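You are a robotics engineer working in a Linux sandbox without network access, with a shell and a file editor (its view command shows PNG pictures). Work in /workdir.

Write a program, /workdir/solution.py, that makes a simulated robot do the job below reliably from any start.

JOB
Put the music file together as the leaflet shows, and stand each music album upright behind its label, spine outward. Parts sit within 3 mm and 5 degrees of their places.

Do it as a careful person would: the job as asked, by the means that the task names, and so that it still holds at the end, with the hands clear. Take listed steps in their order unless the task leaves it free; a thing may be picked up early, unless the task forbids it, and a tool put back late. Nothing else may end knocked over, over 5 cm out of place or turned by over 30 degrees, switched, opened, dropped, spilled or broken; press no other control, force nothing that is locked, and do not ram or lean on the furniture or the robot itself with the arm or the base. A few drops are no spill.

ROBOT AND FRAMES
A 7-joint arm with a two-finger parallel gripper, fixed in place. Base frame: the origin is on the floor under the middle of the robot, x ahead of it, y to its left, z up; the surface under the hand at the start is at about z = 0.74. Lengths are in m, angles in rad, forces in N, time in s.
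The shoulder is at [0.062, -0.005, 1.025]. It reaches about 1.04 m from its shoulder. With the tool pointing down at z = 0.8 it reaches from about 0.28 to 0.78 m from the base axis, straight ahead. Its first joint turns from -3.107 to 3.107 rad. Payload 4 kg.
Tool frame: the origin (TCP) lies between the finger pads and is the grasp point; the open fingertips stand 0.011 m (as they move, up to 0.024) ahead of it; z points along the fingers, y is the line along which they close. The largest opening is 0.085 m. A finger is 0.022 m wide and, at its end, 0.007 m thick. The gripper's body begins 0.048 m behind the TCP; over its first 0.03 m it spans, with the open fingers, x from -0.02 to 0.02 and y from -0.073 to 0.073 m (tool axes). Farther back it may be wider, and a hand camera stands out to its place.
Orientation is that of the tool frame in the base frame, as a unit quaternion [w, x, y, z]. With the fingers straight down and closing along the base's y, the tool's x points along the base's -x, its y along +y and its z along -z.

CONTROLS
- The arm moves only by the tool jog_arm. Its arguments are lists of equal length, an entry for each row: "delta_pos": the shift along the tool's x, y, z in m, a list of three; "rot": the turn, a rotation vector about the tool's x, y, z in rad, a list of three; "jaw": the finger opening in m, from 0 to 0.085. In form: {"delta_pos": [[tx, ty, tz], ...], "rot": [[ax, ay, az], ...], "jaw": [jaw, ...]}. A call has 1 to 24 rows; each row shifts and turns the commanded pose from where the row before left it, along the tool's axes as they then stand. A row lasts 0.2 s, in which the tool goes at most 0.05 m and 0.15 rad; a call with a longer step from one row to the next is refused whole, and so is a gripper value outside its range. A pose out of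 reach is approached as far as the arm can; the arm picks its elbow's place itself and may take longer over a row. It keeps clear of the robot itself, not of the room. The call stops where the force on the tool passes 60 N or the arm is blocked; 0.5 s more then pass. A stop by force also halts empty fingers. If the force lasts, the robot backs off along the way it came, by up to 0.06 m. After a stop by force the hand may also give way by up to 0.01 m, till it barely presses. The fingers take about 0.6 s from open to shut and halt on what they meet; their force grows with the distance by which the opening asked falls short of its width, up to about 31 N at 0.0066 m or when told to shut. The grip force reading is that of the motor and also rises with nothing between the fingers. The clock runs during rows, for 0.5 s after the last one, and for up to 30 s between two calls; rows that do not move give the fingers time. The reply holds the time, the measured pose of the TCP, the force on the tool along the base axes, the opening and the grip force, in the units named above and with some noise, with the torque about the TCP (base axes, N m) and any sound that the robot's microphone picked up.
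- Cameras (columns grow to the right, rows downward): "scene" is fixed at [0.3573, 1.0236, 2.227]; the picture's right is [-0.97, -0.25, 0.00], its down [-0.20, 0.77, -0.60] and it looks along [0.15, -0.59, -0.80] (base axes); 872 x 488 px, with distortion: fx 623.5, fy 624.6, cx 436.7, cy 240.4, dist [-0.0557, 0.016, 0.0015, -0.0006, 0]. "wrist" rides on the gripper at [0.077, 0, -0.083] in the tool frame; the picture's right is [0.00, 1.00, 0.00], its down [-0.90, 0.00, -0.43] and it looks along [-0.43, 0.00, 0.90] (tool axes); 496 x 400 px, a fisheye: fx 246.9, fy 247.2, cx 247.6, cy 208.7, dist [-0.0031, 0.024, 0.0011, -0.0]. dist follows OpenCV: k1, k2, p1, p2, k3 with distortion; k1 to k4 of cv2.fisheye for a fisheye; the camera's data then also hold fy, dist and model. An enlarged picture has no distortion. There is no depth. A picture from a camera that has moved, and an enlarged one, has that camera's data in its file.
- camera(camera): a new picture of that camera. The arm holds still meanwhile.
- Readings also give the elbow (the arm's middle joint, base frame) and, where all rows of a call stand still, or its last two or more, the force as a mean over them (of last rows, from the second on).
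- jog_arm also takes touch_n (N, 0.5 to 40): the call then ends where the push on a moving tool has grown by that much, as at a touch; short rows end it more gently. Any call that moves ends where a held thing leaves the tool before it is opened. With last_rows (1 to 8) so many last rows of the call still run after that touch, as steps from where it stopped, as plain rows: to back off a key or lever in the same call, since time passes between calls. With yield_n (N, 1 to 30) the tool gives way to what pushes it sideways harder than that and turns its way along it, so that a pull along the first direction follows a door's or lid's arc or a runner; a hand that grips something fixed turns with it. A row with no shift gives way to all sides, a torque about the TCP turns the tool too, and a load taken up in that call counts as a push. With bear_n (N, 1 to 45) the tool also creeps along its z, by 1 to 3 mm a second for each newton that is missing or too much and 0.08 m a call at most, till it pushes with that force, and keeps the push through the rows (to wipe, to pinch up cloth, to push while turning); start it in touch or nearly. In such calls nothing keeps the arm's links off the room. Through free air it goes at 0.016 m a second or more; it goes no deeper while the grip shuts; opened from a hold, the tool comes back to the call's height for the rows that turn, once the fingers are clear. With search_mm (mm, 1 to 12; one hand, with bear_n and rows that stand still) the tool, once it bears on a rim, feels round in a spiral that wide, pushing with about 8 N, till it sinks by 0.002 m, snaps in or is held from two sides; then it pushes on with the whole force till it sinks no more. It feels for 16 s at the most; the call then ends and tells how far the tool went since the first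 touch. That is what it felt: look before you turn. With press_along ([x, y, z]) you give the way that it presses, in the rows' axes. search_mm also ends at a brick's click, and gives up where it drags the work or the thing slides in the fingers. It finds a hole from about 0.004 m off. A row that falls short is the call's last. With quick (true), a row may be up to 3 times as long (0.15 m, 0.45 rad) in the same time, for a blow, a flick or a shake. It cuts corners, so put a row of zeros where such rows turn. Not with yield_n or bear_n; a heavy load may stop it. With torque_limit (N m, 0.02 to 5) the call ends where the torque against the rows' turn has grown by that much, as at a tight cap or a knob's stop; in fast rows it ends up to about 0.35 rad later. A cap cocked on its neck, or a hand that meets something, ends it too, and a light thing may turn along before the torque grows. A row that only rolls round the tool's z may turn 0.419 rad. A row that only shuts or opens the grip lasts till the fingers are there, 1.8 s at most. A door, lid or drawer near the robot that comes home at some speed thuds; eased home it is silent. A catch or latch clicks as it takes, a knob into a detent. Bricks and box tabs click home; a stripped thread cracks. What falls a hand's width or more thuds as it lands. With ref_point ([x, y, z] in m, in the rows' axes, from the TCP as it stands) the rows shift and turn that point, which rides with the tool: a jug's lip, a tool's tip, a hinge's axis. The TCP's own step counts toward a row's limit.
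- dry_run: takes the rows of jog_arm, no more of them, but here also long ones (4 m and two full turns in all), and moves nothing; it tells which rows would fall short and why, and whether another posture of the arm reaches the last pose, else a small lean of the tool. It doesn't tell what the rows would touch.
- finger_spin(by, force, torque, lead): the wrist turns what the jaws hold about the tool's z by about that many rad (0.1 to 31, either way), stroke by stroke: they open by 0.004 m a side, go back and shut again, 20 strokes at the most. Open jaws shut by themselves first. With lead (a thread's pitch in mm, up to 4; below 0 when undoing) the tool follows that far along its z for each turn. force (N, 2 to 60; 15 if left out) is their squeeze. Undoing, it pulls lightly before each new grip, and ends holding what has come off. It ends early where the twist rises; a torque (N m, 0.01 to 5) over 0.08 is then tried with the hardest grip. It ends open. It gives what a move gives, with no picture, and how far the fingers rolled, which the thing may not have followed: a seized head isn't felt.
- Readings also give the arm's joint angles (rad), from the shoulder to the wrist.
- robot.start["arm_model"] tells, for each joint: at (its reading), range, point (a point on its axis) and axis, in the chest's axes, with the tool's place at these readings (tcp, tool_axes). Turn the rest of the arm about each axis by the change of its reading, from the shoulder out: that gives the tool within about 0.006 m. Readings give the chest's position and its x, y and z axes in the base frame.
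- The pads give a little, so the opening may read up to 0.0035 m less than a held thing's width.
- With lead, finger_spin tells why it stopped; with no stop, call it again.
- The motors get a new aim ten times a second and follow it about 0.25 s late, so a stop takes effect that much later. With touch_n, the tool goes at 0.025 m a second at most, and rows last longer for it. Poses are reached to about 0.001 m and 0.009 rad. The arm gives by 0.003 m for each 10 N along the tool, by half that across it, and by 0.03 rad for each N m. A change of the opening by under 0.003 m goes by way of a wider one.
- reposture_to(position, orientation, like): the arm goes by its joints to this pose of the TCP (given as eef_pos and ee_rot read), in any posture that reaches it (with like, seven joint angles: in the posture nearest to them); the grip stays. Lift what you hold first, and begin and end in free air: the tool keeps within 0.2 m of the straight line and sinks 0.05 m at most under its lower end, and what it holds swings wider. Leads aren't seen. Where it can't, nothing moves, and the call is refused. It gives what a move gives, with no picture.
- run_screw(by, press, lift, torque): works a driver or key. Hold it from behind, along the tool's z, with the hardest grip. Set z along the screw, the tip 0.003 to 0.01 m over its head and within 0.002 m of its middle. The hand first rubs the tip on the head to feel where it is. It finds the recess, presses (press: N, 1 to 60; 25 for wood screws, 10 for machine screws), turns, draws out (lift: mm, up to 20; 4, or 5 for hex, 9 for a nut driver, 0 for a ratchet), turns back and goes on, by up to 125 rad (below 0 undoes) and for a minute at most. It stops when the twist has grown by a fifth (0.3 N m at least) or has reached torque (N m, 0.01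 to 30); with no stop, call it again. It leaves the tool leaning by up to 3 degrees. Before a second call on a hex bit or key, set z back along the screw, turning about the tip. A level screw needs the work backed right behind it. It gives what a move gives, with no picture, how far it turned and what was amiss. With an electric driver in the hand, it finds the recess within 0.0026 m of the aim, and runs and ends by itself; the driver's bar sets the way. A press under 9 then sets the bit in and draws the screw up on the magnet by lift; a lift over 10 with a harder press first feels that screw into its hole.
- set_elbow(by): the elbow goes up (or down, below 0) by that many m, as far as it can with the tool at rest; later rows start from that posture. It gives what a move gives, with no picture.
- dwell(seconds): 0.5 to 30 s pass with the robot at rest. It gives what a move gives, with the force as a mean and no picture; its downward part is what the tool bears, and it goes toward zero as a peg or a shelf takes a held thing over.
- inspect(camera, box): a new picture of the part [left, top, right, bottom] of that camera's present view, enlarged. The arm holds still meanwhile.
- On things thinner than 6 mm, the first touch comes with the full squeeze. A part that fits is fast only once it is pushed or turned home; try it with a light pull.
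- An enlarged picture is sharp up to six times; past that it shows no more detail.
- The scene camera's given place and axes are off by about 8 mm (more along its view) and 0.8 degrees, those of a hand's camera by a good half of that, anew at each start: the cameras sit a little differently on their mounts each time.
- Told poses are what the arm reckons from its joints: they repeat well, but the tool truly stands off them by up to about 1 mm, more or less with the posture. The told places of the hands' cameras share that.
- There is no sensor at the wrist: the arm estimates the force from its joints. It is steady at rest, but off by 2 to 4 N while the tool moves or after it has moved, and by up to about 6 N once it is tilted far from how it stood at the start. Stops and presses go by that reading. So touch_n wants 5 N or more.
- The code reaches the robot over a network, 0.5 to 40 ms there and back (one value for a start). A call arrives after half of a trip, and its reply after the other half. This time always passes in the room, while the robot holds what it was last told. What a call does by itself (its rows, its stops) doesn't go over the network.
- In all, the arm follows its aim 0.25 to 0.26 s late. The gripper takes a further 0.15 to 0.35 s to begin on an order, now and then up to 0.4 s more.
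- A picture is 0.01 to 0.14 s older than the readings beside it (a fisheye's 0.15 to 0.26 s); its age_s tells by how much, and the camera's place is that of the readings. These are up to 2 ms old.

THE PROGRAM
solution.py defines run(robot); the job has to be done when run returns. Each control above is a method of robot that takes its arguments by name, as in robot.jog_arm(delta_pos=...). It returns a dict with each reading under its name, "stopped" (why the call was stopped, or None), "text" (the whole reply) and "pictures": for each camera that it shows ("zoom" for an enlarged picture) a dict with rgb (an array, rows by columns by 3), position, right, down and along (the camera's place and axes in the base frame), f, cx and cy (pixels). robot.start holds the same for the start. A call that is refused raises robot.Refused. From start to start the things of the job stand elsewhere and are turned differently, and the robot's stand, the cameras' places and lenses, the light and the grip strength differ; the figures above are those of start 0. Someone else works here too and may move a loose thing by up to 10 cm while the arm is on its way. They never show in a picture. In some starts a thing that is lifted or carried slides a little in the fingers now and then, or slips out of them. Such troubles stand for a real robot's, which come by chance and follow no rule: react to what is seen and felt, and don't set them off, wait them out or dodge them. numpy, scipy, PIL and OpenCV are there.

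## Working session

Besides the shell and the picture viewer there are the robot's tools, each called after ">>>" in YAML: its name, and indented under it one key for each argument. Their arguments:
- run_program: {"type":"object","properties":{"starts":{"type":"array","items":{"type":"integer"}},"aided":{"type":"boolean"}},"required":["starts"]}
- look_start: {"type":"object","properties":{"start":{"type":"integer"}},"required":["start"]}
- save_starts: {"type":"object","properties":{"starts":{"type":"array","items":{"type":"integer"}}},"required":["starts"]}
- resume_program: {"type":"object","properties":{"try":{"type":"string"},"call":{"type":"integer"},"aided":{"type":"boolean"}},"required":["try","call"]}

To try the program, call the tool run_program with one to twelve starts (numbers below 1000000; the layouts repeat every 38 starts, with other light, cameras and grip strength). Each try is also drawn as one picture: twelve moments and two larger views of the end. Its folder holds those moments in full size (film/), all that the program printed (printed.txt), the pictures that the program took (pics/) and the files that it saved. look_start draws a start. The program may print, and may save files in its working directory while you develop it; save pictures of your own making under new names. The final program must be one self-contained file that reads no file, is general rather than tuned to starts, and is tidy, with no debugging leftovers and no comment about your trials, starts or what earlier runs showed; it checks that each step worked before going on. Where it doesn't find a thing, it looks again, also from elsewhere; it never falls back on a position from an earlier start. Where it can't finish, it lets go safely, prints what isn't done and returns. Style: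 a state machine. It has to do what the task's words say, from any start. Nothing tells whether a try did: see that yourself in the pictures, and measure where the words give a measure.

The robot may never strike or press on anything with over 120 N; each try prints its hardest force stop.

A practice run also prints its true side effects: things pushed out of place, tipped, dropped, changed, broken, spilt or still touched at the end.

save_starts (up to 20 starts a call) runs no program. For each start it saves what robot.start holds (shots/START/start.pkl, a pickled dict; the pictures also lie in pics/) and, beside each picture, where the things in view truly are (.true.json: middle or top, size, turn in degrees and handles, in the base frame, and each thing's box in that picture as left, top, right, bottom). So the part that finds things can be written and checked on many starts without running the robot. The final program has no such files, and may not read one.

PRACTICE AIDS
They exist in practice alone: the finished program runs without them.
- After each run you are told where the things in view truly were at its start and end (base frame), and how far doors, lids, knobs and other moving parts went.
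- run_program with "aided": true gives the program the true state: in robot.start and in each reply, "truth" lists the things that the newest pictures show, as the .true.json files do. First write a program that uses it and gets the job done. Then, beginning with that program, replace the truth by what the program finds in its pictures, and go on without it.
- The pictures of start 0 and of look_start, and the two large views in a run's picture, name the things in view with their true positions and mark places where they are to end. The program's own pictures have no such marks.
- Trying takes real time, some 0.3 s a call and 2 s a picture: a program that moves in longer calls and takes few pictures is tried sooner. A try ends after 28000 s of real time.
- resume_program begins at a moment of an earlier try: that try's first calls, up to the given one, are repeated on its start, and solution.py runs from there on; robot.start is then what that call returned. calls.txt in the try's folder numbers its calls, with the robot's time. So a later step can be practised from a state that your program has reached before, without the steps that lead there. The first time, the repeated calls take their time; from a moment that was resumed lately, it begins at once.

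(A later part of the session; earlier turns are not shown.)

```bash
cd /workdir/dev; sed -n 1,480p s/e_job.py
```

```text
# ---------------------------------------------------------------- the job

@dataclass(frozen=True, eq=False)
class Kind:
    """How one kind of part is handled."""
    name: str
    shape: Shape
    grip_at: tuple      # x and z of the grasp on the part
    lean: float         # of the fingers at the grasp
    gap: float          # opening that goes round the part
    release: float      # opening that lets go of it in the file
    sunk: float         # how deep it stands in its holder
    most_sag: float     # how far it may slide in the fingers before it is gripped anew
    carried: float      # height of its foot over the mat on the way
    cue: object         # what tells how it hangs in the fingers


MIRROR = Kind("mirror panel", PANEL, (0, 128), 15, 24, 20, 27, 17, 182, plate_cue)
WALL = Kind("divider", DIVIDER, (5, 112), 20, 20, 14, 27, 16, 182, plate_cue)
TAG = Kind("label", LABEL, (0, 58), 0, 20, 11, 15, 12, 100, label_cue)
LYING = Kind("album", ALBUM_LYING, (0, 134), 0, 28, 28, 46, 5, 190, album_cue)
STANDING = Kind("album", ALBUM_STANDING, (0, 201), 20, 36, 19, 46, 13, 250, album_cue)

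HOLDER_FLOOR = 6.0      # over the mat
FILE_FLOOR = 12.0
TRAVEL_HEIGHT = 290.0
UPEND = shift(z=74) @ pitch(90) @ shift(z=-105)     # the standing album within the lying one


@dataclass(eq=False)
class Part:
    kind: Kind
    colour: str
    goal: np.ndarray                # in the file's frame
    pose: np.ndarray = None         # where it was last seen at rest
    home: np.ndarray = None         # where it last stood in its holder
    done: bool = False
    first: np.ndarray = None        # where it was first seen
    dropped: bool = False
    troubles: int = 0

    def name(self):
        return f"{self.colour} {self.kind.name}"

    def paint(self):
        """The colour of its upper edge; the pages at an album's head have none."""
        return None if self.kind is STANDING else self.colour


class State(enum.Enum):
    FIND_FILE = enum.auto()
    CALIBRATE = enum.auto()
    READ_LEAFLET = enum.auto()
    CHOOSE = enum.auto()
    SURVEY = enum.auto()
    DRAW_FILE = enum.auto()
    LOCATE = enum.auto()
    GRASP = enum.auto()
    STAND_UP = enum.auto()
    CARRY = enum.auto()
    INSERT = enum.auto()
    CHECK = enum.auto()
    PUT_BACK = enum.auto()
    SEARCH_LABEL = enum.auto()
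    PICK_UP_LABEL = enum.auto()
    LAY_LABEL = enum.auto()
    SEARCH_BOARD = enum.auto()
    PICK_UP_BOARD = enum.auto()
    STAND_FALLEN = enum.auto()
    WITHDRAW = enum.auto()
    REVIEW = enum.auto()
    FINISH = enum.auto()
    DONE = enum.auto()


class Job:
    """The state machine. Each state is the method of its name, and gives the next state."""

    MOST_TROUBLES = 14

    def __init__(self, robot):
        self.arm = Arm(robot)
        self.eye = Eye(robot, self.arm)
        self.file = shift(600, 0, 742)      # until it is found: the middle of the reach
        self.parts, self.part = [], None
        self.held = np.eye(4)               # the held part in the tool's frame
        self.album_slots = []
        self.drawn = False                  # whether the file has been pulled nearer
        self.rack = self.relief = None      # the emptied rack, and all that stands on the mat
        self.fallen = None                  # the pose of a fallen part, until it stands again
        self.failed_grips = []              # the tool's poses in vain tries to pick it up
        self.surveys = self.troubles = self.reviews = 0

    def run(self):
        state = State.FIND_FILE
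        while state is not State.DONE:
            try:
                state = getattr(self, state.name.lower())()
            except (Trouble, self.arm.robot.Refused, ValueError) as trouble:
                state = self.react(state, trouble)

    def react(self, state, trouble):
        """The state that deals with a step gone wrong."""
        part = self.part
        print(f"{state.name.lower()}{f' ({part.name()})' if part else ''}: {trouble}")
        if state is State.FINISH:
            return State.DONE
        if part is None:
            self.troubles += 1
            if self.troubles > self.MOST_TROUBLES:
                return State.FINISH
            return State.CHOOSE if self.parts else State.FIND_FILE
        part.troubles += 1
        spent = part.troubles > self.MOST_TROUBLES
        if self.arm.holding:
            return self.react_holding(state, trouble, spent)
        if spent:
            return State.FINISH
        if state is State.CHECK and not isinstance(trouble, (Stuck, Unseen)):
            return State.CHECK
        if isinstance(trouble, Unseen):
            return self.look_again(state)
        if state is State.INSERT:
            part.pose = self.file @ part.goal
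        if isinstance(trouble, Dropped) and part.kind is not TAG:
            part.pose, part.dropped = None, True
        return State.WITHDRAW

    def react_holding(self, state, trouble, spent):
        """Try again with the part in the hand, or put it down to grip it afresh."""
        if spent and state in (State.PUT_BACK, State.LAY_LABEL, State.STAND_FALLEN):
            return State.FINISH
        if self.fallen is not None:
            lay = self.part.kind is TAG and state is not State.LAY_LABEL
            return State.LAY_LABEL if lay else State.STAND_FALLEN
        again = state in (State.CARRY, State.INSERT) and self.part.troubles % 3
        return State.CARRY if again and not isinstance(trouble, (Slid, Stuck)) else State.PUT_BACK

    def look_again(self, state):
        """The next way to look for the part: in the holders, in the file, or all over the mat."""
        part = self.part
        part.pose = None
        if part.home is None or state in (State.SEARCH_LABEL, State.SEARCH_BOARD):
            return State.SURVEY
        if state is State.CHOOSE:
            in_file = part.kind is TAG or part.kind is not LYING and self.surveys % 2 == 0
            return State.CHECK if in_file else State.SEARCH_BOARD
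        if part.kind is TAG:
            return State.SEARCH_LABEL
        return State.SEARCH_BOARD if part.dropped else State.SURVEY

    # ---- helpers

    def travel(self, goal, jaw=None):
        """Take the hand, and what it holds, over everything to a pose."""
        arm, height = self.arm, self.file[2, 3] + TRAVEL_HEIGHT
        if arm.holding:
            height += self.part.kind.carried - 60
        elif max(leaning(arm.aim), leaning(goal)) > 50:
            height += 70
        arm.rise(height, rest=0)
        arm.swing(arm.reachable(shift(z=max(0, height - goal[2, 3])) @ goal))
        arm.jaw = jaw or arm.jaw
        arm.move(arm.reachable(goal))

    def solids(self, but=None):
        """The parts that may hide something from the camera."""
        known = [part for part in self.parts if part.pose is not None and part is not but]
        solids = [(part.kind.shape, self.file @ part.goal if part.done else part.pose)
                  for part in known if not (part is self.part and self.arm.holding)]
        if self.arm.holding:
            solids.append((self.part.kind.shape, self.arm.aim @ self.held))
        return solids

    def in_file(self, pose):
        return (abs((inv(self.file) @ pose)[:2, 3]) < 100).all()

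    def look_at_file(self):
        return self.eye.close(apply(self.file, FILE.corners()))

    def track_file(self, views):
        """Bring the file's pose up to date; it is loose and may have been moved."""
        solids, fits = self.solids(), []
        for span, turn, step, enough in ((0, 0, 0, 0.68), (14, 4, 1.0, 0.41), (130, 30, 2.0, 0.5)):
            guess = self.file
            if span > 100:
                views = views + [self.eye.wide()]
                solids = solids[-1:] if self.arm.holding else []
            if span:
                turns = np.arange(-turn, turn + step, step)
                guess, _ = Scan(FILE, guess, views, (span, span), turns, step, solids=solids).best()
            fits.append(fit(FILE, guess, views, (2, 2, 0.3, 0, 0, 1), solids=solids))
            pose, support = max(fits, key=lambda found: found[1])
            if support > enough:
                moved = distance(pose, self.file)
                self.file = pose
                return moved
        raise Trouble("the file does not show")

    def measure(self, part, span):
        """Look at a part from where the hand is, within a span of where it is thought to be."""
        shape = part.kind.shape
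        top = shape.corners()[1::2]
        view = self.eye.close(apply(part.pose, np.r_[top + (*span, 0), top - (*span, 0)]))
        scan = Scan(shape, part.pose, [view], span, np.arange(-6, 6.1, 0.75), 0.5, part.paint())
        pose, score = scan.best(() if self.in_file(part.pose) else self.solids(but=part))
        pose, support = fit(shape, pose, [view], (1, 1, 0, 0, 0, 2), radii=(0.8, 0.6))
        if support < 0.4 or score < (0.45 if part.kind is STANDING else 0.22):
            raise Unseen("it is not where it was")
        part.pose = pose

    def sag(self):
        """How far the held part is known to have slid down since it was gripped."""
        return inv(self.held)[2, 3] - self.part.kind.grip_at[1]

    def look_in_hand(self, drops):
        """A view of the held part, and for each drop below its pose how well that fits the view."""
        kind = self.part.kind
        ends = apply(self.arm.aim @ self.held, kind.shape.ends)
        view = self.eye.close([*ends, *(ends - (0, 0, 35)), self.arm.aim[:3, 3]])
        return view, kind.cue(kind.shape, view.tool @ self.held, view, drops, self.part.colour)

    def find_far_corner(self):
        """While a gripped plate still stands, its far corner tells where it is along its length."""
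        drops = np.arange(-14, 14, 0.2)
        view, score = self.look_in_hand(drops)
        if score.max() > 0.15:
            camera = apply(inv(view.tool @ self.held), view.camera()[:3, 3])
            x, _, z = camera - self.part.kind.shape.ends[0]
            drop = drops[score.argmax()]
            self.held = self.held @ shift(x=x * drop / (z + drop))

    def check_hold(self):
        """See how the part hangs. Gives how far it has slid since the last look, None if unclear."""
        if self.arm.level() or self.fallen is not None:
            return None
        least = -max(0, self.sag())
        drops = np.arange(least - 7, 45, 0.2)
        view, score = self.look_in_hand(drops)
        score *= np.interp(drops, (least - 4, least - 2.5), (0.5, 1))
        score *= np.interp(abs(drops), (1.5, 2.5, 45), (1, 0.9, 0.7))
        if score.max() < 0.08:
            return None
        sag = drops[score.argmax()]
        pose, _ = fit(self.part.kind.shape, shift(z=-sag) @ view.tool @ self.held, [view],
                      (0, 0.3, 0, 0, 0, 0.1), radii=(1.0, 0.7))
        self.held = inv(view.tool) @ pose
        return sag

    def require_hold(self):
        if self.check_hold() is None:
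            raise Slid("it does not show in the fingers as it should")
        if self.sag() > self.part.kind.most_sag:
            raise Slid("it has slid too far in the fingers")

    def gap(self, part):
        """The opening that goes round a part where it stands."""
        return part.kind.release + 5 if self.in_file(part.pose) else part.kind.gap

    def grasp_pose(self, part):
        """The tool's pose at the grasp, leaning as far as the reach calls for."""
        (x, z), lean = part.kind.grip_at, part.kind.lean
        if part.kind is TAG and self.in_file(part.pose):
            z = max(z, self.file[2, 3] + 113 - part.pose[2, 3])
        while part.kind is LYING and lean < 40 and self.arm.stretch(
                part.pose @ shift(x, 0, z + 55) @ pointing(lean)) > Arm.FARTHEST:
            lean += 1
        return part.pose @ shift(x, 0, z) @ pointing(lean)

    def bring(self, *poses, **options):
        """Move so that the held part goes through these poses."""
        self.arm.move(*(pose @ inv(self.held) for pose in poses), **options)

    def lift(self):
        """Raise the held part to the height at which it is carried."""
        way = self.file[2, 3] + self.part.kind.carried - (self.arm.aim @ self.held)[2, 3]
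        self.arm.rise(self.arm.aim[2, 3] + way, step=15, rest=0)

    def feel_down(self, path, start, end, limit, step=2.0):
        """Lower the part along path(height) in steps, and yield each height at which it bears."""
        self.bring(path(start + 3), path(start), step=20, rest=3)
        free, height = self.arm.force[2], start
        while height > end:
            height = max(end, height - step)
            self.bring(path(height))
            while self.arm.force[2] - free > limit:
                yield height

    def enter(self, path, start, end, across, onward=0, limit=3.0, step=2.0):
        """Lower the part into a slot; where it bears on the rim, slide it to and fro across it."""
        sweeps = [1.5, 2.5, 3.5, 2.0, 3.0]
        for height in self.feel_down(path, start, end, limit, step):
            if not sweeps:
                raise Stuck("it does not go into its slot")
            width = sweeps.pop(0)
            if (self.check_hold() or 0) > 2:
                self.bring(path(height + 3), path(height))
                continue
            ends = [shift(*across * width * side + onward * width) @ path(height) for side in (1, 1, -1, -1)]
            self.bring(*ends, path(height), step=1.3)

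    def lower(self, path, floor):
        """Lower the part within its slot until it bears. Gives how far over the floor it is then."""
        try:
            self.bring(path(floor + 10), touch=12)
            self.bring(path(floor - 8), step=1.5, touch=7)
        except Blocked:
            pass
        return (self.arm.pose @ self.held - path(floor))[2, 3]

    def seat(self, path, floor, slack=3):
        over = self.lower(path, floor)
        if over > slack and over - (self.check_hold() or 0) > slack + 1:
            raise Stuck("it does not go all the way down")

    def let_go(self):
        self.arm.grip(max(self.part.kind.gap, self.arm.opening + 10))

    def set_down(self, pose):
        """Stand the held part in a slot of a holder, from above, and let go."""
        sunk = self.part.kind.sunk
        askew = self.arm.level() or self.fallen is not None and self.part.kind is not TAG
        droop = 12 if askew else 0

        def path(height):
            return shift(z=height) @ pose @ shift(y=aside)

        for aside in (0, 2.5, -2.5, 4.5, -4.5):
            try:
                self.enter(path, sunk + 12 + droop, max(6, sunk - 12), pose[:3, 1], limit=4, step=3)
                self.seat(path, 0, 3 + droop)
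            except Stuck:
                continue
            self.let_go()
            self.part.pose = path(0)
            return
        raise Stuck("it does not go into its holder")

    # ---- getting ready

    def find_file(self):
        views = []
        height = 1130 + 30 * (self.troubles % 3)
        for y in (0, 200, -200):
            self.travel(shift(480 + 40 * (self.troubles % 2), y, height) @ pointing(20))
            views.append(self.eye.wide())
        middle = shift(600, 0, self.file[2, 3])
        self.file, score = Scan(FILE, middle, views, (250, 400), np.arange(-45, 46, 3), 2.5).best()
        if score < 0.22:
            raise Unseen("the file does not show")
        return State.CALIBRATE

    def calibrate(self):
        """Measure how the camera truly sits on the hand, from views of the file all round."""
        views, poses = [], []
        for x, y, z, turn, lean in ((-60, -110, 280, 0, 20), (-40, 0, 250, -70, 15),
                                    (0, 0, 250, 0, 0), (-150, 0, 270, 0, 40),
                                    (-40, 0, 250, 70, 15), (-60, 110, 280, 0, 20)):
            self.travel(self.file @ yaw(turn) @ shift(x, y, z) @ pointing(lean))
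            view = self.look_at_file()
            scans = [Scan(FILE, self.file @ shift(z=dz), [view], (15, 15), np.arange(-3, 4, 1.5), 1.25)
                     for dz in range(-20, 21, 5)]
            guess, _ = max((scan.best() for scan in scans), key=lambda found: found[1])
            pose, support = fit(FILE, guess, [view], (5, 5, 5, 1, 1, 2), radii=(2, 1.5, 1, 1))
            if support > 0.5:
                views.append(view)
                poses.append(pose)
        if len(views) < 5:
            raise Unseen("the file does not show from all sides")
        self.file, support = calibrate(views, poses, self.eye.lens)
        if support < 0.5:
            self.eye.lens[:] = 0
            raise Unseen("the views of the file do not agree")
        white = np.median([view.sample(view.project(apply(self.file, (x, y, FILE_FLOOR))[None]))[0]
                           for view in views for x in (-20, 20) for y in (-25, 25)], 0)
        self.eye.balance = self.eye.balance * white.mean() / white
        return State.READ_LEAFLET

    def read_leaflet(self):
        """Read the order of the labels; two views have to agree on it."""
        orders = []
        for x, y, turn in ((-40, 0, 0), (-20, 70, 0), (-20, -70, 0), (-60, 0, 30), (-60, 0, -30)):
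            stand = self.file @ shift(x, y) @ yaw(turn)
            self.travel(stand @ shift(z=330) @ pointing(45))
            view = self.eye.close(apply(stand, [(220, -160, 0), (220, 160, 0), (400, 0, 250)]))
            order = read_order(view, self.file @ shift(100, 0, 160))
            if order and order in orders:
                break
            orders.append(order)
        else:
            raise Unseen("the leaflet cannot be read")
        side = 90 if self.file[1, 3] > -1 else -90
        places = list(zip(order, COMPARTMENTS))
        self.parts = (
            [Part(MIRROR, "copper", shift(82.8, 0, FILE_FLOOR) @ yaw(side))]
            + [Part(WALL, "pink", shift(1.5, y, FILE_FLOOR)) for y in DIVIDER_SLOTS]
            + [Part(TAG, colour, shift(-84.9, y, 48) @ yaw(90)) for colour, y in places]
            + [Part(LYING, colour, shift(1.4, y, FILE_FLOOR)) for colour, y in places])
        return State.SURVEY

    # ---- finding the parts

    def survey(self):
        """Look over the table on both sides of the file for the parts whose places are unknown."""
        x, aside, z = ((-50, 0, 320), (-90, 50, 370), (-10, -50, 350))[self.surveys % 3]
        self.surveys += 1
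        views, front = [], []
        for y in (320, 200, -200, -320) if self.surveys == 1 else (340, 200, 0, -200, -340):
            self.travel(self.file @ shift(x, y + aside, z) @ pointing(5), jaw=85)
            views.append(self.eye.close(apply(self.file, [(-190, y - 200, 40), (110, y + 200, 130)])))
            front.append(self.eye.close(apply(self.file, [(-200, y - 130, 50), (-110, y + 130, 50)])))
        missing = [part for part in self.parts if part.pose is None]
        scans = {}
        for part in sorted(missing, key=lambda part: -part.kind.shape.size.prod()):
            kind = part.kind
            if (kind, part.colour) not in scans:
                if kind is TAG:
                    grid = shift(-170, 0, HOLDER_FLOOR) @ yaw(90), front, (480, 110), np.arange(-30, 31, 6), 1
                else:
                    grid = shift(-20, 0, HOLDER_FLOOR), views, (220, 540), np.arange(-20, 21, 1.5), 1.5
                scans[kind, part.colour] = Scan(kind.shape, self.file @ grid[0], *grid[1:], part.paint())
            margin, least = (45, 0.11) if kind is TAG else (12, 0.27)
            pose, score = scans[kind, part.colour].best(self.solids() + [(FILE, self.file)], margin)
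            if score > least:
                part.pose = part.home = pose
                part.first = pose if part.first is None else part.first
        return State.CHOOSE

    def choose(self):
        """The next part: the leaflet's order of kinds, and among albums the outermost first."""
        left = [part for part in self.parts if not part.done]
        if not left:
            self.part = None
            return State.REVIEW
        peers = [part for part in left if part.kind.name == left[0].kind.name]
        seen = [part for part in peers if part.pose is not None]
        if not seen:
            self.part = peers[0]
            raise Unseen("it is nowhere to be seen")
        self.part = max(seen, key=lambda part: (part.kind is STANDING, distance(part.pose, self.file)))
        if self.part.kind is MIRROR and not self.drawn and self.overreach() > 0:
            return State.DRAW_FILE
        return State.LOCATE

    def overreach(self):
        """By how much the arm is too short to hold the panel upright over its rails."""
        grip = shift(z=125 + MIRROR.grip_at[1]) @ pointing(MIRROR.lean)
        return self.arm.stretch(self.file @ self.part.goal @ grip) - Arm.FARTHEST

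    def draw_file(self):
        """Pull the empty file a little nearer, with the fingers behind its front wall."""
        arm, hook = self.arm, shift(-55, 0, 82) @ pointing()
        self.travel(self.file @ shift(z=150) @ hook, jaw=56)
        self.track_file([self.look_at_file()])
        way = min(38, self.overreach() + 10)
        arm.move(self.file @ shift(z=45) @ hook, rest=0)
        arm.move(self.file @ hook, touch=12)
        self.drawn = True
        arm.move(self.file @ shift(x=-12 - way) @ hook, step=4, touch=25)
        self.file = self.file @ shift(x=-way)
        arm.move(self.file @ hook, self.file @ shift(z=150) @ hook, step=25)
        self.track_file([self.look_at_file()])
        return State.CHOOSE

    def locate(self):
        """Measure the part from above, and once more just before the fingers go round it."""
        part = self.part
        self.fallen = None
        over = part.kind.shape.size[2] - part.kind.grip_at[1]
        back = -70 if part.kind is TAG else 0
        self.travel(shift(z=over + 105) @ self.grasp_pose(part) @ shift(x=back), jaw=self.gap(part))
        self.measure(part, (22, 14))
        self.arm.move(self.arm.reachable(shift(z=over + 36) @ self.grasp_pose(part)))
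        self.measure(part, (3, 3))
        if not self.in_file(part.pose):
            part.home = part.pose
        if part.kind is LYING:
            self.album_slots.append(part.pose @ shift(x=-30))
        return State.GRASP
```

```bash
cd /workdir/dev; sed -n 481,940p s/e_job.py
```

```text
    # ---- handling a part

    def grasp(self):
        arm, part = self.arm, self.part
        goal = self.grasp_pose(part)
        over = part.kind.shape.size[2] - part.kind.grip_at[1]
        arm.move(arm.reachable(shift(z=over + 28) @ goal), goal, step=20, touch=14)
        arm.grip(0)
        if not -3 < arm.opening - part.kind.shape.size[1] < 2 or arm.opening < 1.2:
            raise Blocked("the fingers have not closed on it")
        arm.holding, part.dropped = True, False
        error = untwist(inv(part.pose) @ goal @ inv(arm.pose) @ part.pose) * (1, 0, 1, 0, 1, 0)
        self.held = inv(goal) @ part.pose @ twist(error)
        if part.kind.cue is plate_cue:
            self.find_far_corner()
        arm.rise(goal[2, 3] + part.kind.sunk + 8, step=8)
        try:
            self.require_hold()
        except Slid:
            self.lower(lambda height: shift(z=height) @ part.pose, 0)
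            arm.grip(self.gap(part))
            raise
        if part.kind.cue is plate_cue and not self.in_file(part.pose):
            self.step_aside()
        return State.STAND_UP if part.kind is LYING else State.CARRY

    def step_aside(self):
        """Bring a plate over a gap in the rack, where it would stay on edge if it fell."""
        outward = np.sign((inv(self.file) @ self.part.pose)[1, 3])
        way = self.file[:3, :3] @ (-40, outward * (-20 if self.part.kind is MIRROR else 20), 4)
        self.arm.move(self.arm.reachable(shift(*way) @ self.arm.aim), step=20, rest=0)

    def tip_hand(self, place, leans):
        """Lean the hand through these angles within the arm's own plane, above a place."""
        arm = self.arm
        x, y, _ = place[:3, 3] - arm.shoulder
        spot = (shift(*arm.shoulder[:2], self.file[2, 3] + 360)
                @ yaw(np.degrees(np.arctan2(y, x))) @ shift(x=585))
        arm.rise(spot[2, 3], step=20, rest=0)
        arm.move(arm.reachable(spot @ pointing(leans[0])), rest=0)
        for lean in leans:
            arm.swing(arm.reachable(spot @ pointing(lean)))

    def stand_up(self):
        """Turn a lying album upright and stand it in the book block, to be gripped at its head."""
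        arm, part = self.arm, self.part
        lean = leaning(arm.aim)
        upright = self.held @ UPEND
        roomy = [slot for slot in self.album_slots
                 if arm.stretch(slot @ shift(z=110) @ inv(upright)) > 300]
        slot = roomy[-1] if roomy else self.album_slots[0]
        self.tip_hand(slot, (lean, lean + 45, lean + 90))
        part.kind, part.home, self.held = STANDING, slot, upright
        self.bring(shift(z=235) @ slot, shift(z=100) @ slot)
        self.set_down(slot)
        arm.move(arm.aim @ shift(z=-35), step=15, rest=0)
        self.tip_hand(slot, (lean + 90, lean + 45, 20))
        return State.LOCATE

    def carry(self):
        """Bring the part high over the file, and look at both."""
        arm, part = self.arm, self.part
        height = part.kind.carried
        self.lift()
        for _ in range(3):
            back = {TAG: -25, STANDING: -55}.get(part.kind, -30)
            above = self.file @ shift(back, 0, height - part.goal[2, 3]) @ part.goal
            arm.move(arm.reachable(above @ inv(self.held)), step=35)
            if self.track_file([self.look_at_file()]) < 8:
                break
        self.require_hold()
        return State.INSERT

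    def hover(self, pose):
        """Hold the part just over its slot and take the last look at both."""
        self.bring(pose, step=25)
        if self.track_file([self.look_at_file()]) > 8:
            raise Blocked("the file has moved")
        self.check_hold()

    def insert(self):
        arm, part = self.arm, self.part
        {MIRROR: self.insert_panel, WALL: self.insert_divider, TAG: self.insert_label,
         STANDING: self.insert_album}[part.kind](part.goal)
        arm.grip(part.kind.release)
        part.pose = self.file @ part.goal
        arm.rise(part.pose[2, 3] + part.kind.shape.size[2] + 32, step=15, rest=0)
        return State.CHECK

    def insert_panel(self, goal):
        """Tilt one corner into its rail, then the other, and slide the panel down."""
        def path(height, corner=77.5, tilt=0.0, back=0.0):
            for lean in np.arange(0, 12, 0.25):
                pose = (self.file @ shift(82.8 - back, 0, 137) @ pitch(-lean) @ yaw(heading(goal))
                        @ shift(corner, 0, height - 137) @ pitch(tilt) @ shift(x=-77.5))
                if self.arm.stretch(pose @ inv(self.held)) < Arm.FARTHEST + 5:
                    break
            return pose

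        self.hover(path(155, 75.5, 5.5, 15))
        across = self.file[:3, 0]
        self.bring(path(150, 75.5, 5.5))
        self.enter(lambda height: path(height, 75.5, 5.5), 142, 130, across)
        self.bring(path(130, 78, 5.5), path(133, 78.5, 3.5), step=2)
        self.enter(lambda height: path(height, 78.5, 3.5), 133, 121, across)
        self.bring(path(122), step=2, turn=1.2)
        self.bring(*map(path, (105, 85, 60)), touch=14)
        self.seat(path, FILE_FLOOR)

    def insert_divider(self, goal):
        """Tilt the front corner between the front ribs, then level it into the rear ones."""
        def path(height, corner=-77.0, tilt=0.0):
            return self.file @ shift(corner, goal[1, 3], height) @ pitch(-tilt) @ shift(x=78.5)

        self.hover(path(110, -85, 8))
        across = self.file[:3, 1]
        self.bring(path(101, -82, 8), path(95, -74.7, 8), step=20)
        self.enter(lambda height: path(height, -74.7, 8), 90, 77, across, 0.7 * self.file[:3, 0])
        self.bring(path(72), step=2, turn=1.7)
        self.enter(path, 66, 52, across)
        self.seat(path, FILE_FLOOR)

    def insert_label(self, goal):
        """Lay the label against the front wall and slide it down its pocket."""
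        def path(height, back=0.0):
            return self.file @ shift(-84.3 - back, goal[1, 3], height) @ yaw(90)

        self.hover(path(97, 8))
        self.bring(path(84, 3), path(83.5), step=4)
        self.enter(lambda height: path(min(height, 83.5)), 83, 72, self.file[:3, 1])
        clear_of_wall = 113 - inv(self.held)[2, 3]
        self.bring(path(max(52, clear_of_wall), 0.6), step=10)

    def insert_album(self, goal):
        def path(height):
            return self.file @ shift(z=height - FILE_FLOOR) @ goal

        self.arm.move(self.arm.reachable(shift(x=-12) @ path(STANDING.carried) @ inv(self.held)), rest=0)
        self.bring(shift(x=-12) @ path(185), path(158), step=25)
        self.seat(path, FILE_FLOOR)

    # ---- checking and mending

    def view_from_both_sides(self, part):
        views = []
        back, lean = {STANDING: (130, 38), TAG: (66, 20)}.get(part.kind, (44, 20))
        for side in (-55, 55):
            x, y, z = apply(part.goal, (0, side, part.kind.shape.size[2] + 95))
            goal = self.file @ shift(x - back + (0, 20, -15)[part.troubles % 3], y, z) @ pointing(lean)
            self.arm.rise(goal[2, 3], rest=0)
            self.arm.move(self.arm.reachable(goal))
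            views.append(self.look_at_file())
        self.track_file(views)
        return views

    def verify(self, part, views):
        """Measure a part in the file. It is done if it sits in its place."""
        shape, goal = part.kind.shape, self.file @ part.goal
        solids = self.solids(but=part)
        scans = [Scan(shape, goal @ shift(z=dz), views, (4, 14), (-2, -1, 0, 1, 2), 0.75,
                      part.paint(), solids) for dz in (0, 3, 7, 12, 18, 26)]
        guesses = sorted((scan.best() for scan in scans), key=lambda found: -found[1])[:3]
        fits = [(*fit(shape, guess, views, (2, 2, 2, 0, 0.5, 1), radii=(1.0, 0.8), solids=solids), score)
                for guess, score in guesses]
        pose, support, score = max(fits, key=lambda found: found[1] + found[2] / 2)
        part.done = False
        if support < 0.5 or score < 0.1:
            raise Unseen("it does not show in its place")
        part.pose = pose
        along, across, up = abs((inv(goal) @ pose)[:3, 3])
        part.done = along < 3 and across < 4.5 and up < 3

    def check(self):
        self.verify(self.part, self.view_from_both_sides(self.part))
        if not self.part.done:
            raise Stuck("it does not sit in its place")
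        return State.CHOOSE

    def review(self):
        """Look over the albums once more, since one may have nudged another."""
        self.reviews += 1
        albums = sorted((part for part in self.parts if part.kind is STANDING),
                        key=lambda part: abs(part.goal[1, 3]))
        views = self.view_from_both_sides(albums[0])
        for self.part in albums:
            self.verify(self.part, views)
        self.part = None
        settled = all(part.done for part in albums)
        return State.FINISH if settled or self.reviews > 4 else State.CHOOSE

    def put_back(self):
        """Stand the held part in its holder again, to grip it afresh."""
        arm, part = self.arm, self.part
        self.lift()
        height = self.file[2, 3] + part.kind.carried - part.home[2, 3]
        arm.move(arm.reachable(shift(z=height) @ part.home @ inv(self.held)), step=35)
        self.check_hold()
        self.set_down(part.home)
        return State.WITHDRAW

    # ---- a part that has fallen

    def holder(self, *names):
        """The pose of the holder in which parts of these names stood at first."""
        firsts = [part.first for part in self.parts if part.kind.name in names and part.first is not None]
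        x, y, _ = np.mean([first[:3, 3] for first in firsts], 0)
        return shift(x, y, self.file[2, 3]) @ yaw(np.median([heading(first) for first in firsts]))

    def surroundings(self):
        """All that is known to stand on the mat, but for the fallen part."""
        rack = self.holder(MIRROR.name, WALL.name) if self.rack is None else self.rack
        strip = [(STRIP, part.first) for part in self.parts if part.kind is TAG and part.first is not None]
        return self.solids() + strip + [(FILE, self.file), (RACK, rack), (BOOK_BLOCK, self.holder(LYING.name))]

    def room(self, tool, hand):
        """How far the hand at this pose keeps over all that stands on the mat."""
        at_ease = self.arm.at_ease(tool, 58.5 if self.part.kind is TAG else 100)
        return self.relief.clearance(tool, hand) if at_ease else -np.inf

    def first_place(self, places, held, hand):
        return next((place for place in places if self.room(place @ inv(held), hand) > 1
                     and self.arm.attains(place @ inv(held))), None)

    def slots(self):
        """The free places in the part's holder, each facing all the ways in which it may stand."""
        kind = self.part.kind
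        if kind is STANDING:
            return self.album_slots[::-1]
        homes = [part.home for part in self.parts if part.kind is kind and (part.done or part is self.part)]
        homes.sort(key=lambda home: -distance(home, self.file))
        return [home @ yaw(turn) for home in homes for turn in ((0,) if kind is WALL else (0, 180))]

    def fly_to(self, places):
        """Carry the fallen part to just over the first place that has room."""
        place = self.first_place(places, self.held, hand_points(self.arm.opening + 10))
        if place is None:
            raise Stuck("the hand has no room to put it down")
        self.travel(shift(z=self.part.kind.sunk + 55) @ place @ inv(self.held))
        return place

    def stand_fallen(self):
        """Stand the part in its holder, from where it is gripped in the usual way."""
        part = self.part
        self.set_down(self.fly_to(self.slots()))
        if part.kind is TAG:
            part.pose = self.upright(part.pose)
        elif part.pose[0, 0] < 0:
            part.pose = part.pose @ yaw(180)
        return State.WITHDRAW

    # ---- a fallen panel, divider or album

    def stain(self, tool, middle, size):
        """What shows of the part's colour in a cube round a point, seen with the tool at a pose."""
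        self.travel(tool, jaw=85)
        view = self.eye.close(middle + np.array(list(itertools.product((-size, size), repeat=3))))
        solids = self.surroundings()
        confusing = {MIRROR: (DIVIDER, RACK, BOOK_BLOCK, STRIP, OFF_MAT), WALL: (PANEL, DIVIDER, OFF_MAT),
                     STANDING: (PANEL,)}[self.part.kind]
        alike = [solid for solid in solids + [(OFF_MAT, self.file)] if solid[0] in confusing]
        return Stain(view, self.part.colour, solids, alike)

    def search_board(self):
        """Look for the part from all round, and measure how it lies."""
        part, aside = self.part, (0, 30, -30)[self.part.troubles % 3]
        part.pose = None
        if part.kind is LYING:
            part.kind, part.home = STANDING, part.home @ shift(x=-30)
            self.album_slots.append(part.home)
        side = np.sign((inv(self.file) @ part.home)[1, 3])
        stains = [self.stain(self.file @ shift(aside - 70, side * y, 340) @ pointing(5),
                             apply(self.file, (-40, side * y, 60)), 180) for y in (360, 220, 80, -60)]
        pose, support = None, 0
        if part.kind is MIRROR:     # among the dividers it takes on their colour
            pose, support = fit_on_edge(PANEL, [stain.view for stain in stains[:3]], part.colour,
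                                        self.file @ shift(-30, side * 230), self.surroundings())
        self.fallen = pose if support > 0.78 else self.trace_colour(stains, aside)
        offset = untwist(inv(part.home) @ self.fallen)
        if abs(offset[1:]).max() < 5:
            part.pose = part.home @ shift(x=offset[0])
            return State.LOCATE
        return State.PICK_UP_BOARD

    def trace_colour(self, stains, aside):
        """The pose in which the part covers its colour, in these views and in some closer ones."""
        part, floor = self.part, self.file[2, 3] - 6
        shape = part.kind.shape
        grid = apply(self.file, np.mgrid[-240:200:9, -540:540:9, 0:210:12].reshape(3, -1).T)
        places = grid[np.argsort(-sum(stain.at(grid) for stain in stains))[:1000:5]]
        turns = scatter(self.file, (0, 0, 0, 60, 25, 60 if part.kind is MIRROR else 25), len(places))
        starts = [frame(turn[:3, :3], place) for turn, place in zip(turns, places)]
        middle, cover = evolve(shape, stains, starts, floor, 250, 60)
        if cover < 0.01 or (inv(self.file) @ middle)[0, 3] < -240:
            raise Unseen("it does not show on the mat")
        spot = shift(middle[0, 3], middle[1, 3], self.file[2, 3] + 330)
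        for x, y, turn in ((-10, 130, 0), (-10, -130, 0), (aside - 130, -90, 180), (aside - 130, 90, 180)):
            stains.append(self.stain(spot @ shift(x, y) @ pointing(8) @ yaw(turn), middle[:3, 3], 110))
        middle, _ = evolve(shape, stains, scatter(middle, [20] * 6, 60) + starts[::2], floor, 250, 60)
        middle, cover = fit_stains(shape, stains, middle, floor, self.file)
        if cover < 0.03:
            raise Unseen("what shows on the mat is not it")
        if part.kind is STANDING and abs(middle[2, 1]) > 0.9:
            middle = head_first(middle, stains)
        return middle @ shift(z=-shape.size[2] / 2)

    def plan_board_grip(self):
        """A grip that has room where the part lies and where it is to stand, and has not just failed."""
        self.relief = Relief(self.file, self.surroundings())
        grips, slots = face_grips(self.part.kind.shape), self.slots()
        hands = {opening: hand_points(opening) for opening in {grip[2] for grip in grips}}
        for margin, (grip, straight, opening) in itertools.product((4, 0), grips):
            way = [self.fallen @ grip @ shift(z=-back) for back in (0, 20, 45, 70)]
            if (all(self.room(tool, hands[opening]) > margin for tool in way)
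                    and all(unlike(way[0], failed) for failed in self.failed_grips)
                    and self.first_place(slots, inv(straight), hands[opening]) is not None
                    and self.arm.attains(way[0]) and self.arm.attains(way[-1])):
                return way[0], inv(straight), opening
        self.failed_grips.clear()
        raise Trouble("the fingers have no room round it")

    def pick_up_board(self):
        """Pinch the fallen part at its rim and lift it free."""
        arm, thickness = self.arm, self.part.kind.shape.size[1]
        grip, self.held, opening = self.plan_board_grip()
        self.failed_grips.append(grip)
        self.travel(grip @ shift(z=-70), jaw=opening)
        arm.move(grip @ shift(z=-36), grip, step=20, touch=12)
        arm.grip(0)
        if not max(1.2, thickness - 3) < arm.opening < opening - 3:
            arm.grip(opening)
            raise Blocked("the fingers have not closed on it")
        arm.holding, self.failed_grips = True, []
        arm.rise(arm.aim[2, 3] + 70, step=6)
        return State.STAND_FALLEN

    # ---- a fallen label

    def find_rack(self):
        """Measure the emptied rack; it stands where the panel and the dividers stood."""
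        guess = self.holder(MIRROR.name, WALL.name)
        self.travel(guess @ shift(-70, 0, 200) @ pointing(20))
        view = self.eye.close(apply(guess, RACK.corners()))
        pose, _ = Scan(RACK, guess, [view], (15, 15), np.arange(-4, 4.1, 1), 0.75).best()
        pose, support = fit(RACK, pose, [view], (2, 2, 0, 0, 0, 1))
        self.rack = pose if support > 0.4 else guess

    def upright(self, pose):
        """A standing label's pose, facing the way that it will in the file; both faces are alike."""
        return shift(*pose[:3, 3]) @ yaw(heading(self.file) + heading(inv(self.file) @ pose) % 180)

    def search_label(self):
        """Look for the label's colour all over the mat, and measure how it lies."""
        part, aside = self.part, (0, 30, -30)[self.part.troubles // 3 % 3]
        if self.rack is None:
            self.find_rack()
        looking_ahead = pointing(8) @ yaw(180)
        views = []
        for y in (330, 170, 10):
            self.travel(self.file @ shift(aside - 170, y, TRAVEL_HEIGHT) @ looking_ahead, jaw=85)
            views.append(self.eye.wide())
        grid = np.stack(np.mgrid[-240:100:4, -140:440:4, 2:70:10], -1)
        outside = (abs(grid[..., :2]) > FILE.size[:2] / 2).any(-1)
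        spot, score = find_colour(views, part.colour, apply(self.file, grid), outside)
        if score < 0.1:
            raise Unseen("it does not show on the mat")
        views = []
        for x, y in ((-45, 90), (-10, aside), (-45, -90)):
            self.travel(shift(spot[0] + x, spot[1] + y, self.file[2, 3] + 200) @ looking_ahead)
            views.append(self.eye.close(spot + np.array(list(itertools.product((-40, 40), repeat=3)))))
        middle, miss = fit_outline(LABEL, views, part.colour, spot)
        if miss > 1:
            raise Unseen("what shows on the mat is not the label")
        self.fallen = right_way_up(middle, views[1])
        if self.fallen[2, 2] > 0.98 and abs(self.fallen[2, 3] - self.file[2, 3] - HOLDER_FLOOR) < 3:
            part.pose = self.upright(self.fallen)
            return State.LOCATE
        return State.PICK_UP_LABEL

    def beds(self):
        """Places along the rack's bars where a label lies with room for the fingers beside it."""
        return [self.rack @ shift(x, y, 32.5) @ yaw(turn) @ roll(-90) @ shift(z=-31)
                for turn in (90, -90) for x in (-22, 22) for y in (0, 40, -40)]

    def plan_label_grip(self):
        """A grip from which the label can be stood up, or else one to lay it on the rack with."""
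        self.relief = Relief(self.file, self.surroundings())
        middle = self.fallen @ shift(z=31)
        gap = self.relief.clearance(middle, [(0, 0, 0)]) - 1.5
        if abs(middle[2, 1]) > 0.99 and abs(gap) < 3:
            turn = np.degrees(np.arctan2(-middle[0, 2], middle[1, 2]))
            self.fallen = shift(*middle[:3, 3] - (0, 0, gap)) @ yaw(turn) @ roll(-90) @ shift(z=-31)
        hands = {width: hand_points(width + 10) for width in LABEL.size[::2]}
        slots, beds, plans = self.slots(), self.beds(), []
        for grip, width in edge_grips(self.fallen):
            held, hand = inv(grip) @ self.fallen, hands[width]
            if self.room(grip, hand) > 0:
                if self.first_place(slots, held, hand) is not None:
                    return grip, width, State.STAND_FALLEN
                if self.first_place(beds, held, hand) is not None:
                    plans.append((grip, width, State.LAY_LABEL))
        if not plans:
            raise Trouble("the fingers have no room round it")
        return min(plans, key=lambda plan: (plan[1], abs((inv(self.fallen) @ plan[0])[2, 3] - 31) > 12))

    def pick_up_label(self):
        """Grip the fallen label by two of its edges."""
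        arm = self.arm
        grip, width, state = self.plan_label_grip()
        self.travel(shift(z=50) @ grip, jaw=width + 10)
        arm.move(shift(z=8) @ grip, touch=12)
        advance = fingertip(width) - fingertip(width + 10)
        try:
            arm.move(shift(z=advance - 2.5) @ grip, step=1.5, touch=7)
        except Blocked:
            arm.move(shift(z=advance + 0.4) @ arm.aim)
        arm.grip(0)
        if not -4 < arm.opening - width < 2:
            self.let_go()
            raise Blocked("the fingers have not closed on it")
        arm.holding, self.held = True, inv(arm.pose) @ self.fallen
        arm.move(shift(*(0, 0, 3) - 12 * self.fallen[:3, 1]) @ arm.aim, step=4)
        return state

    def lay_label(self):
        bed = self.fly_to(self.beds())
        self.lower(lambda height: shift(z=height) @ bed, 0)
        self.let_go()
        self.part.troubles += 1
        return State.WITHDRAW

    # ---- taking the hand away

    def withdraw(self):
        """Open the fingers and take the hand up and clear."""
        arm, part = self.arm, self.part
        arm.grip(max(arm.opening, part.kind.release))
        if arm.level() or self.fallen is not None and part.kind is not TAG:
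            arm.move(arm.aim @ shift(z=-45), step=15, rest=0)
        if arm.level() and self.fallen is None:
            self.tip_hand(arm.aim, (90, 45, 20))
        arm.rise(min(arm.aim[2, 3] + 60, self.file[2, 3] + TRAVEL_HEIGHT), step=15)
        if part.troubles > self.MOST_TROUBLES:
            return State.FINISH
        return State.LOCATE if part.pose is not None else self.look_again(State.WITHDRAW)

    def finish(self):
        """Let go, take the hand clear and tell what is not done."""
        left = [part.name() for part in self.parts if not part.done]
        if not self.parts:
            print("Not done: the file or its leaflet was not found, so nothing was put together.")
        else:
            print("Not done: " + ", ".join(left) if left else "The music file is complete.")
        if self.arm.holding:
            self.let_go()
        self.arm.rise(self.file[2, 3] + TRAVEL_HEIGHT + 60, step=25)
        return State.DONE


def run(robot):
    Job(robot).run()
```

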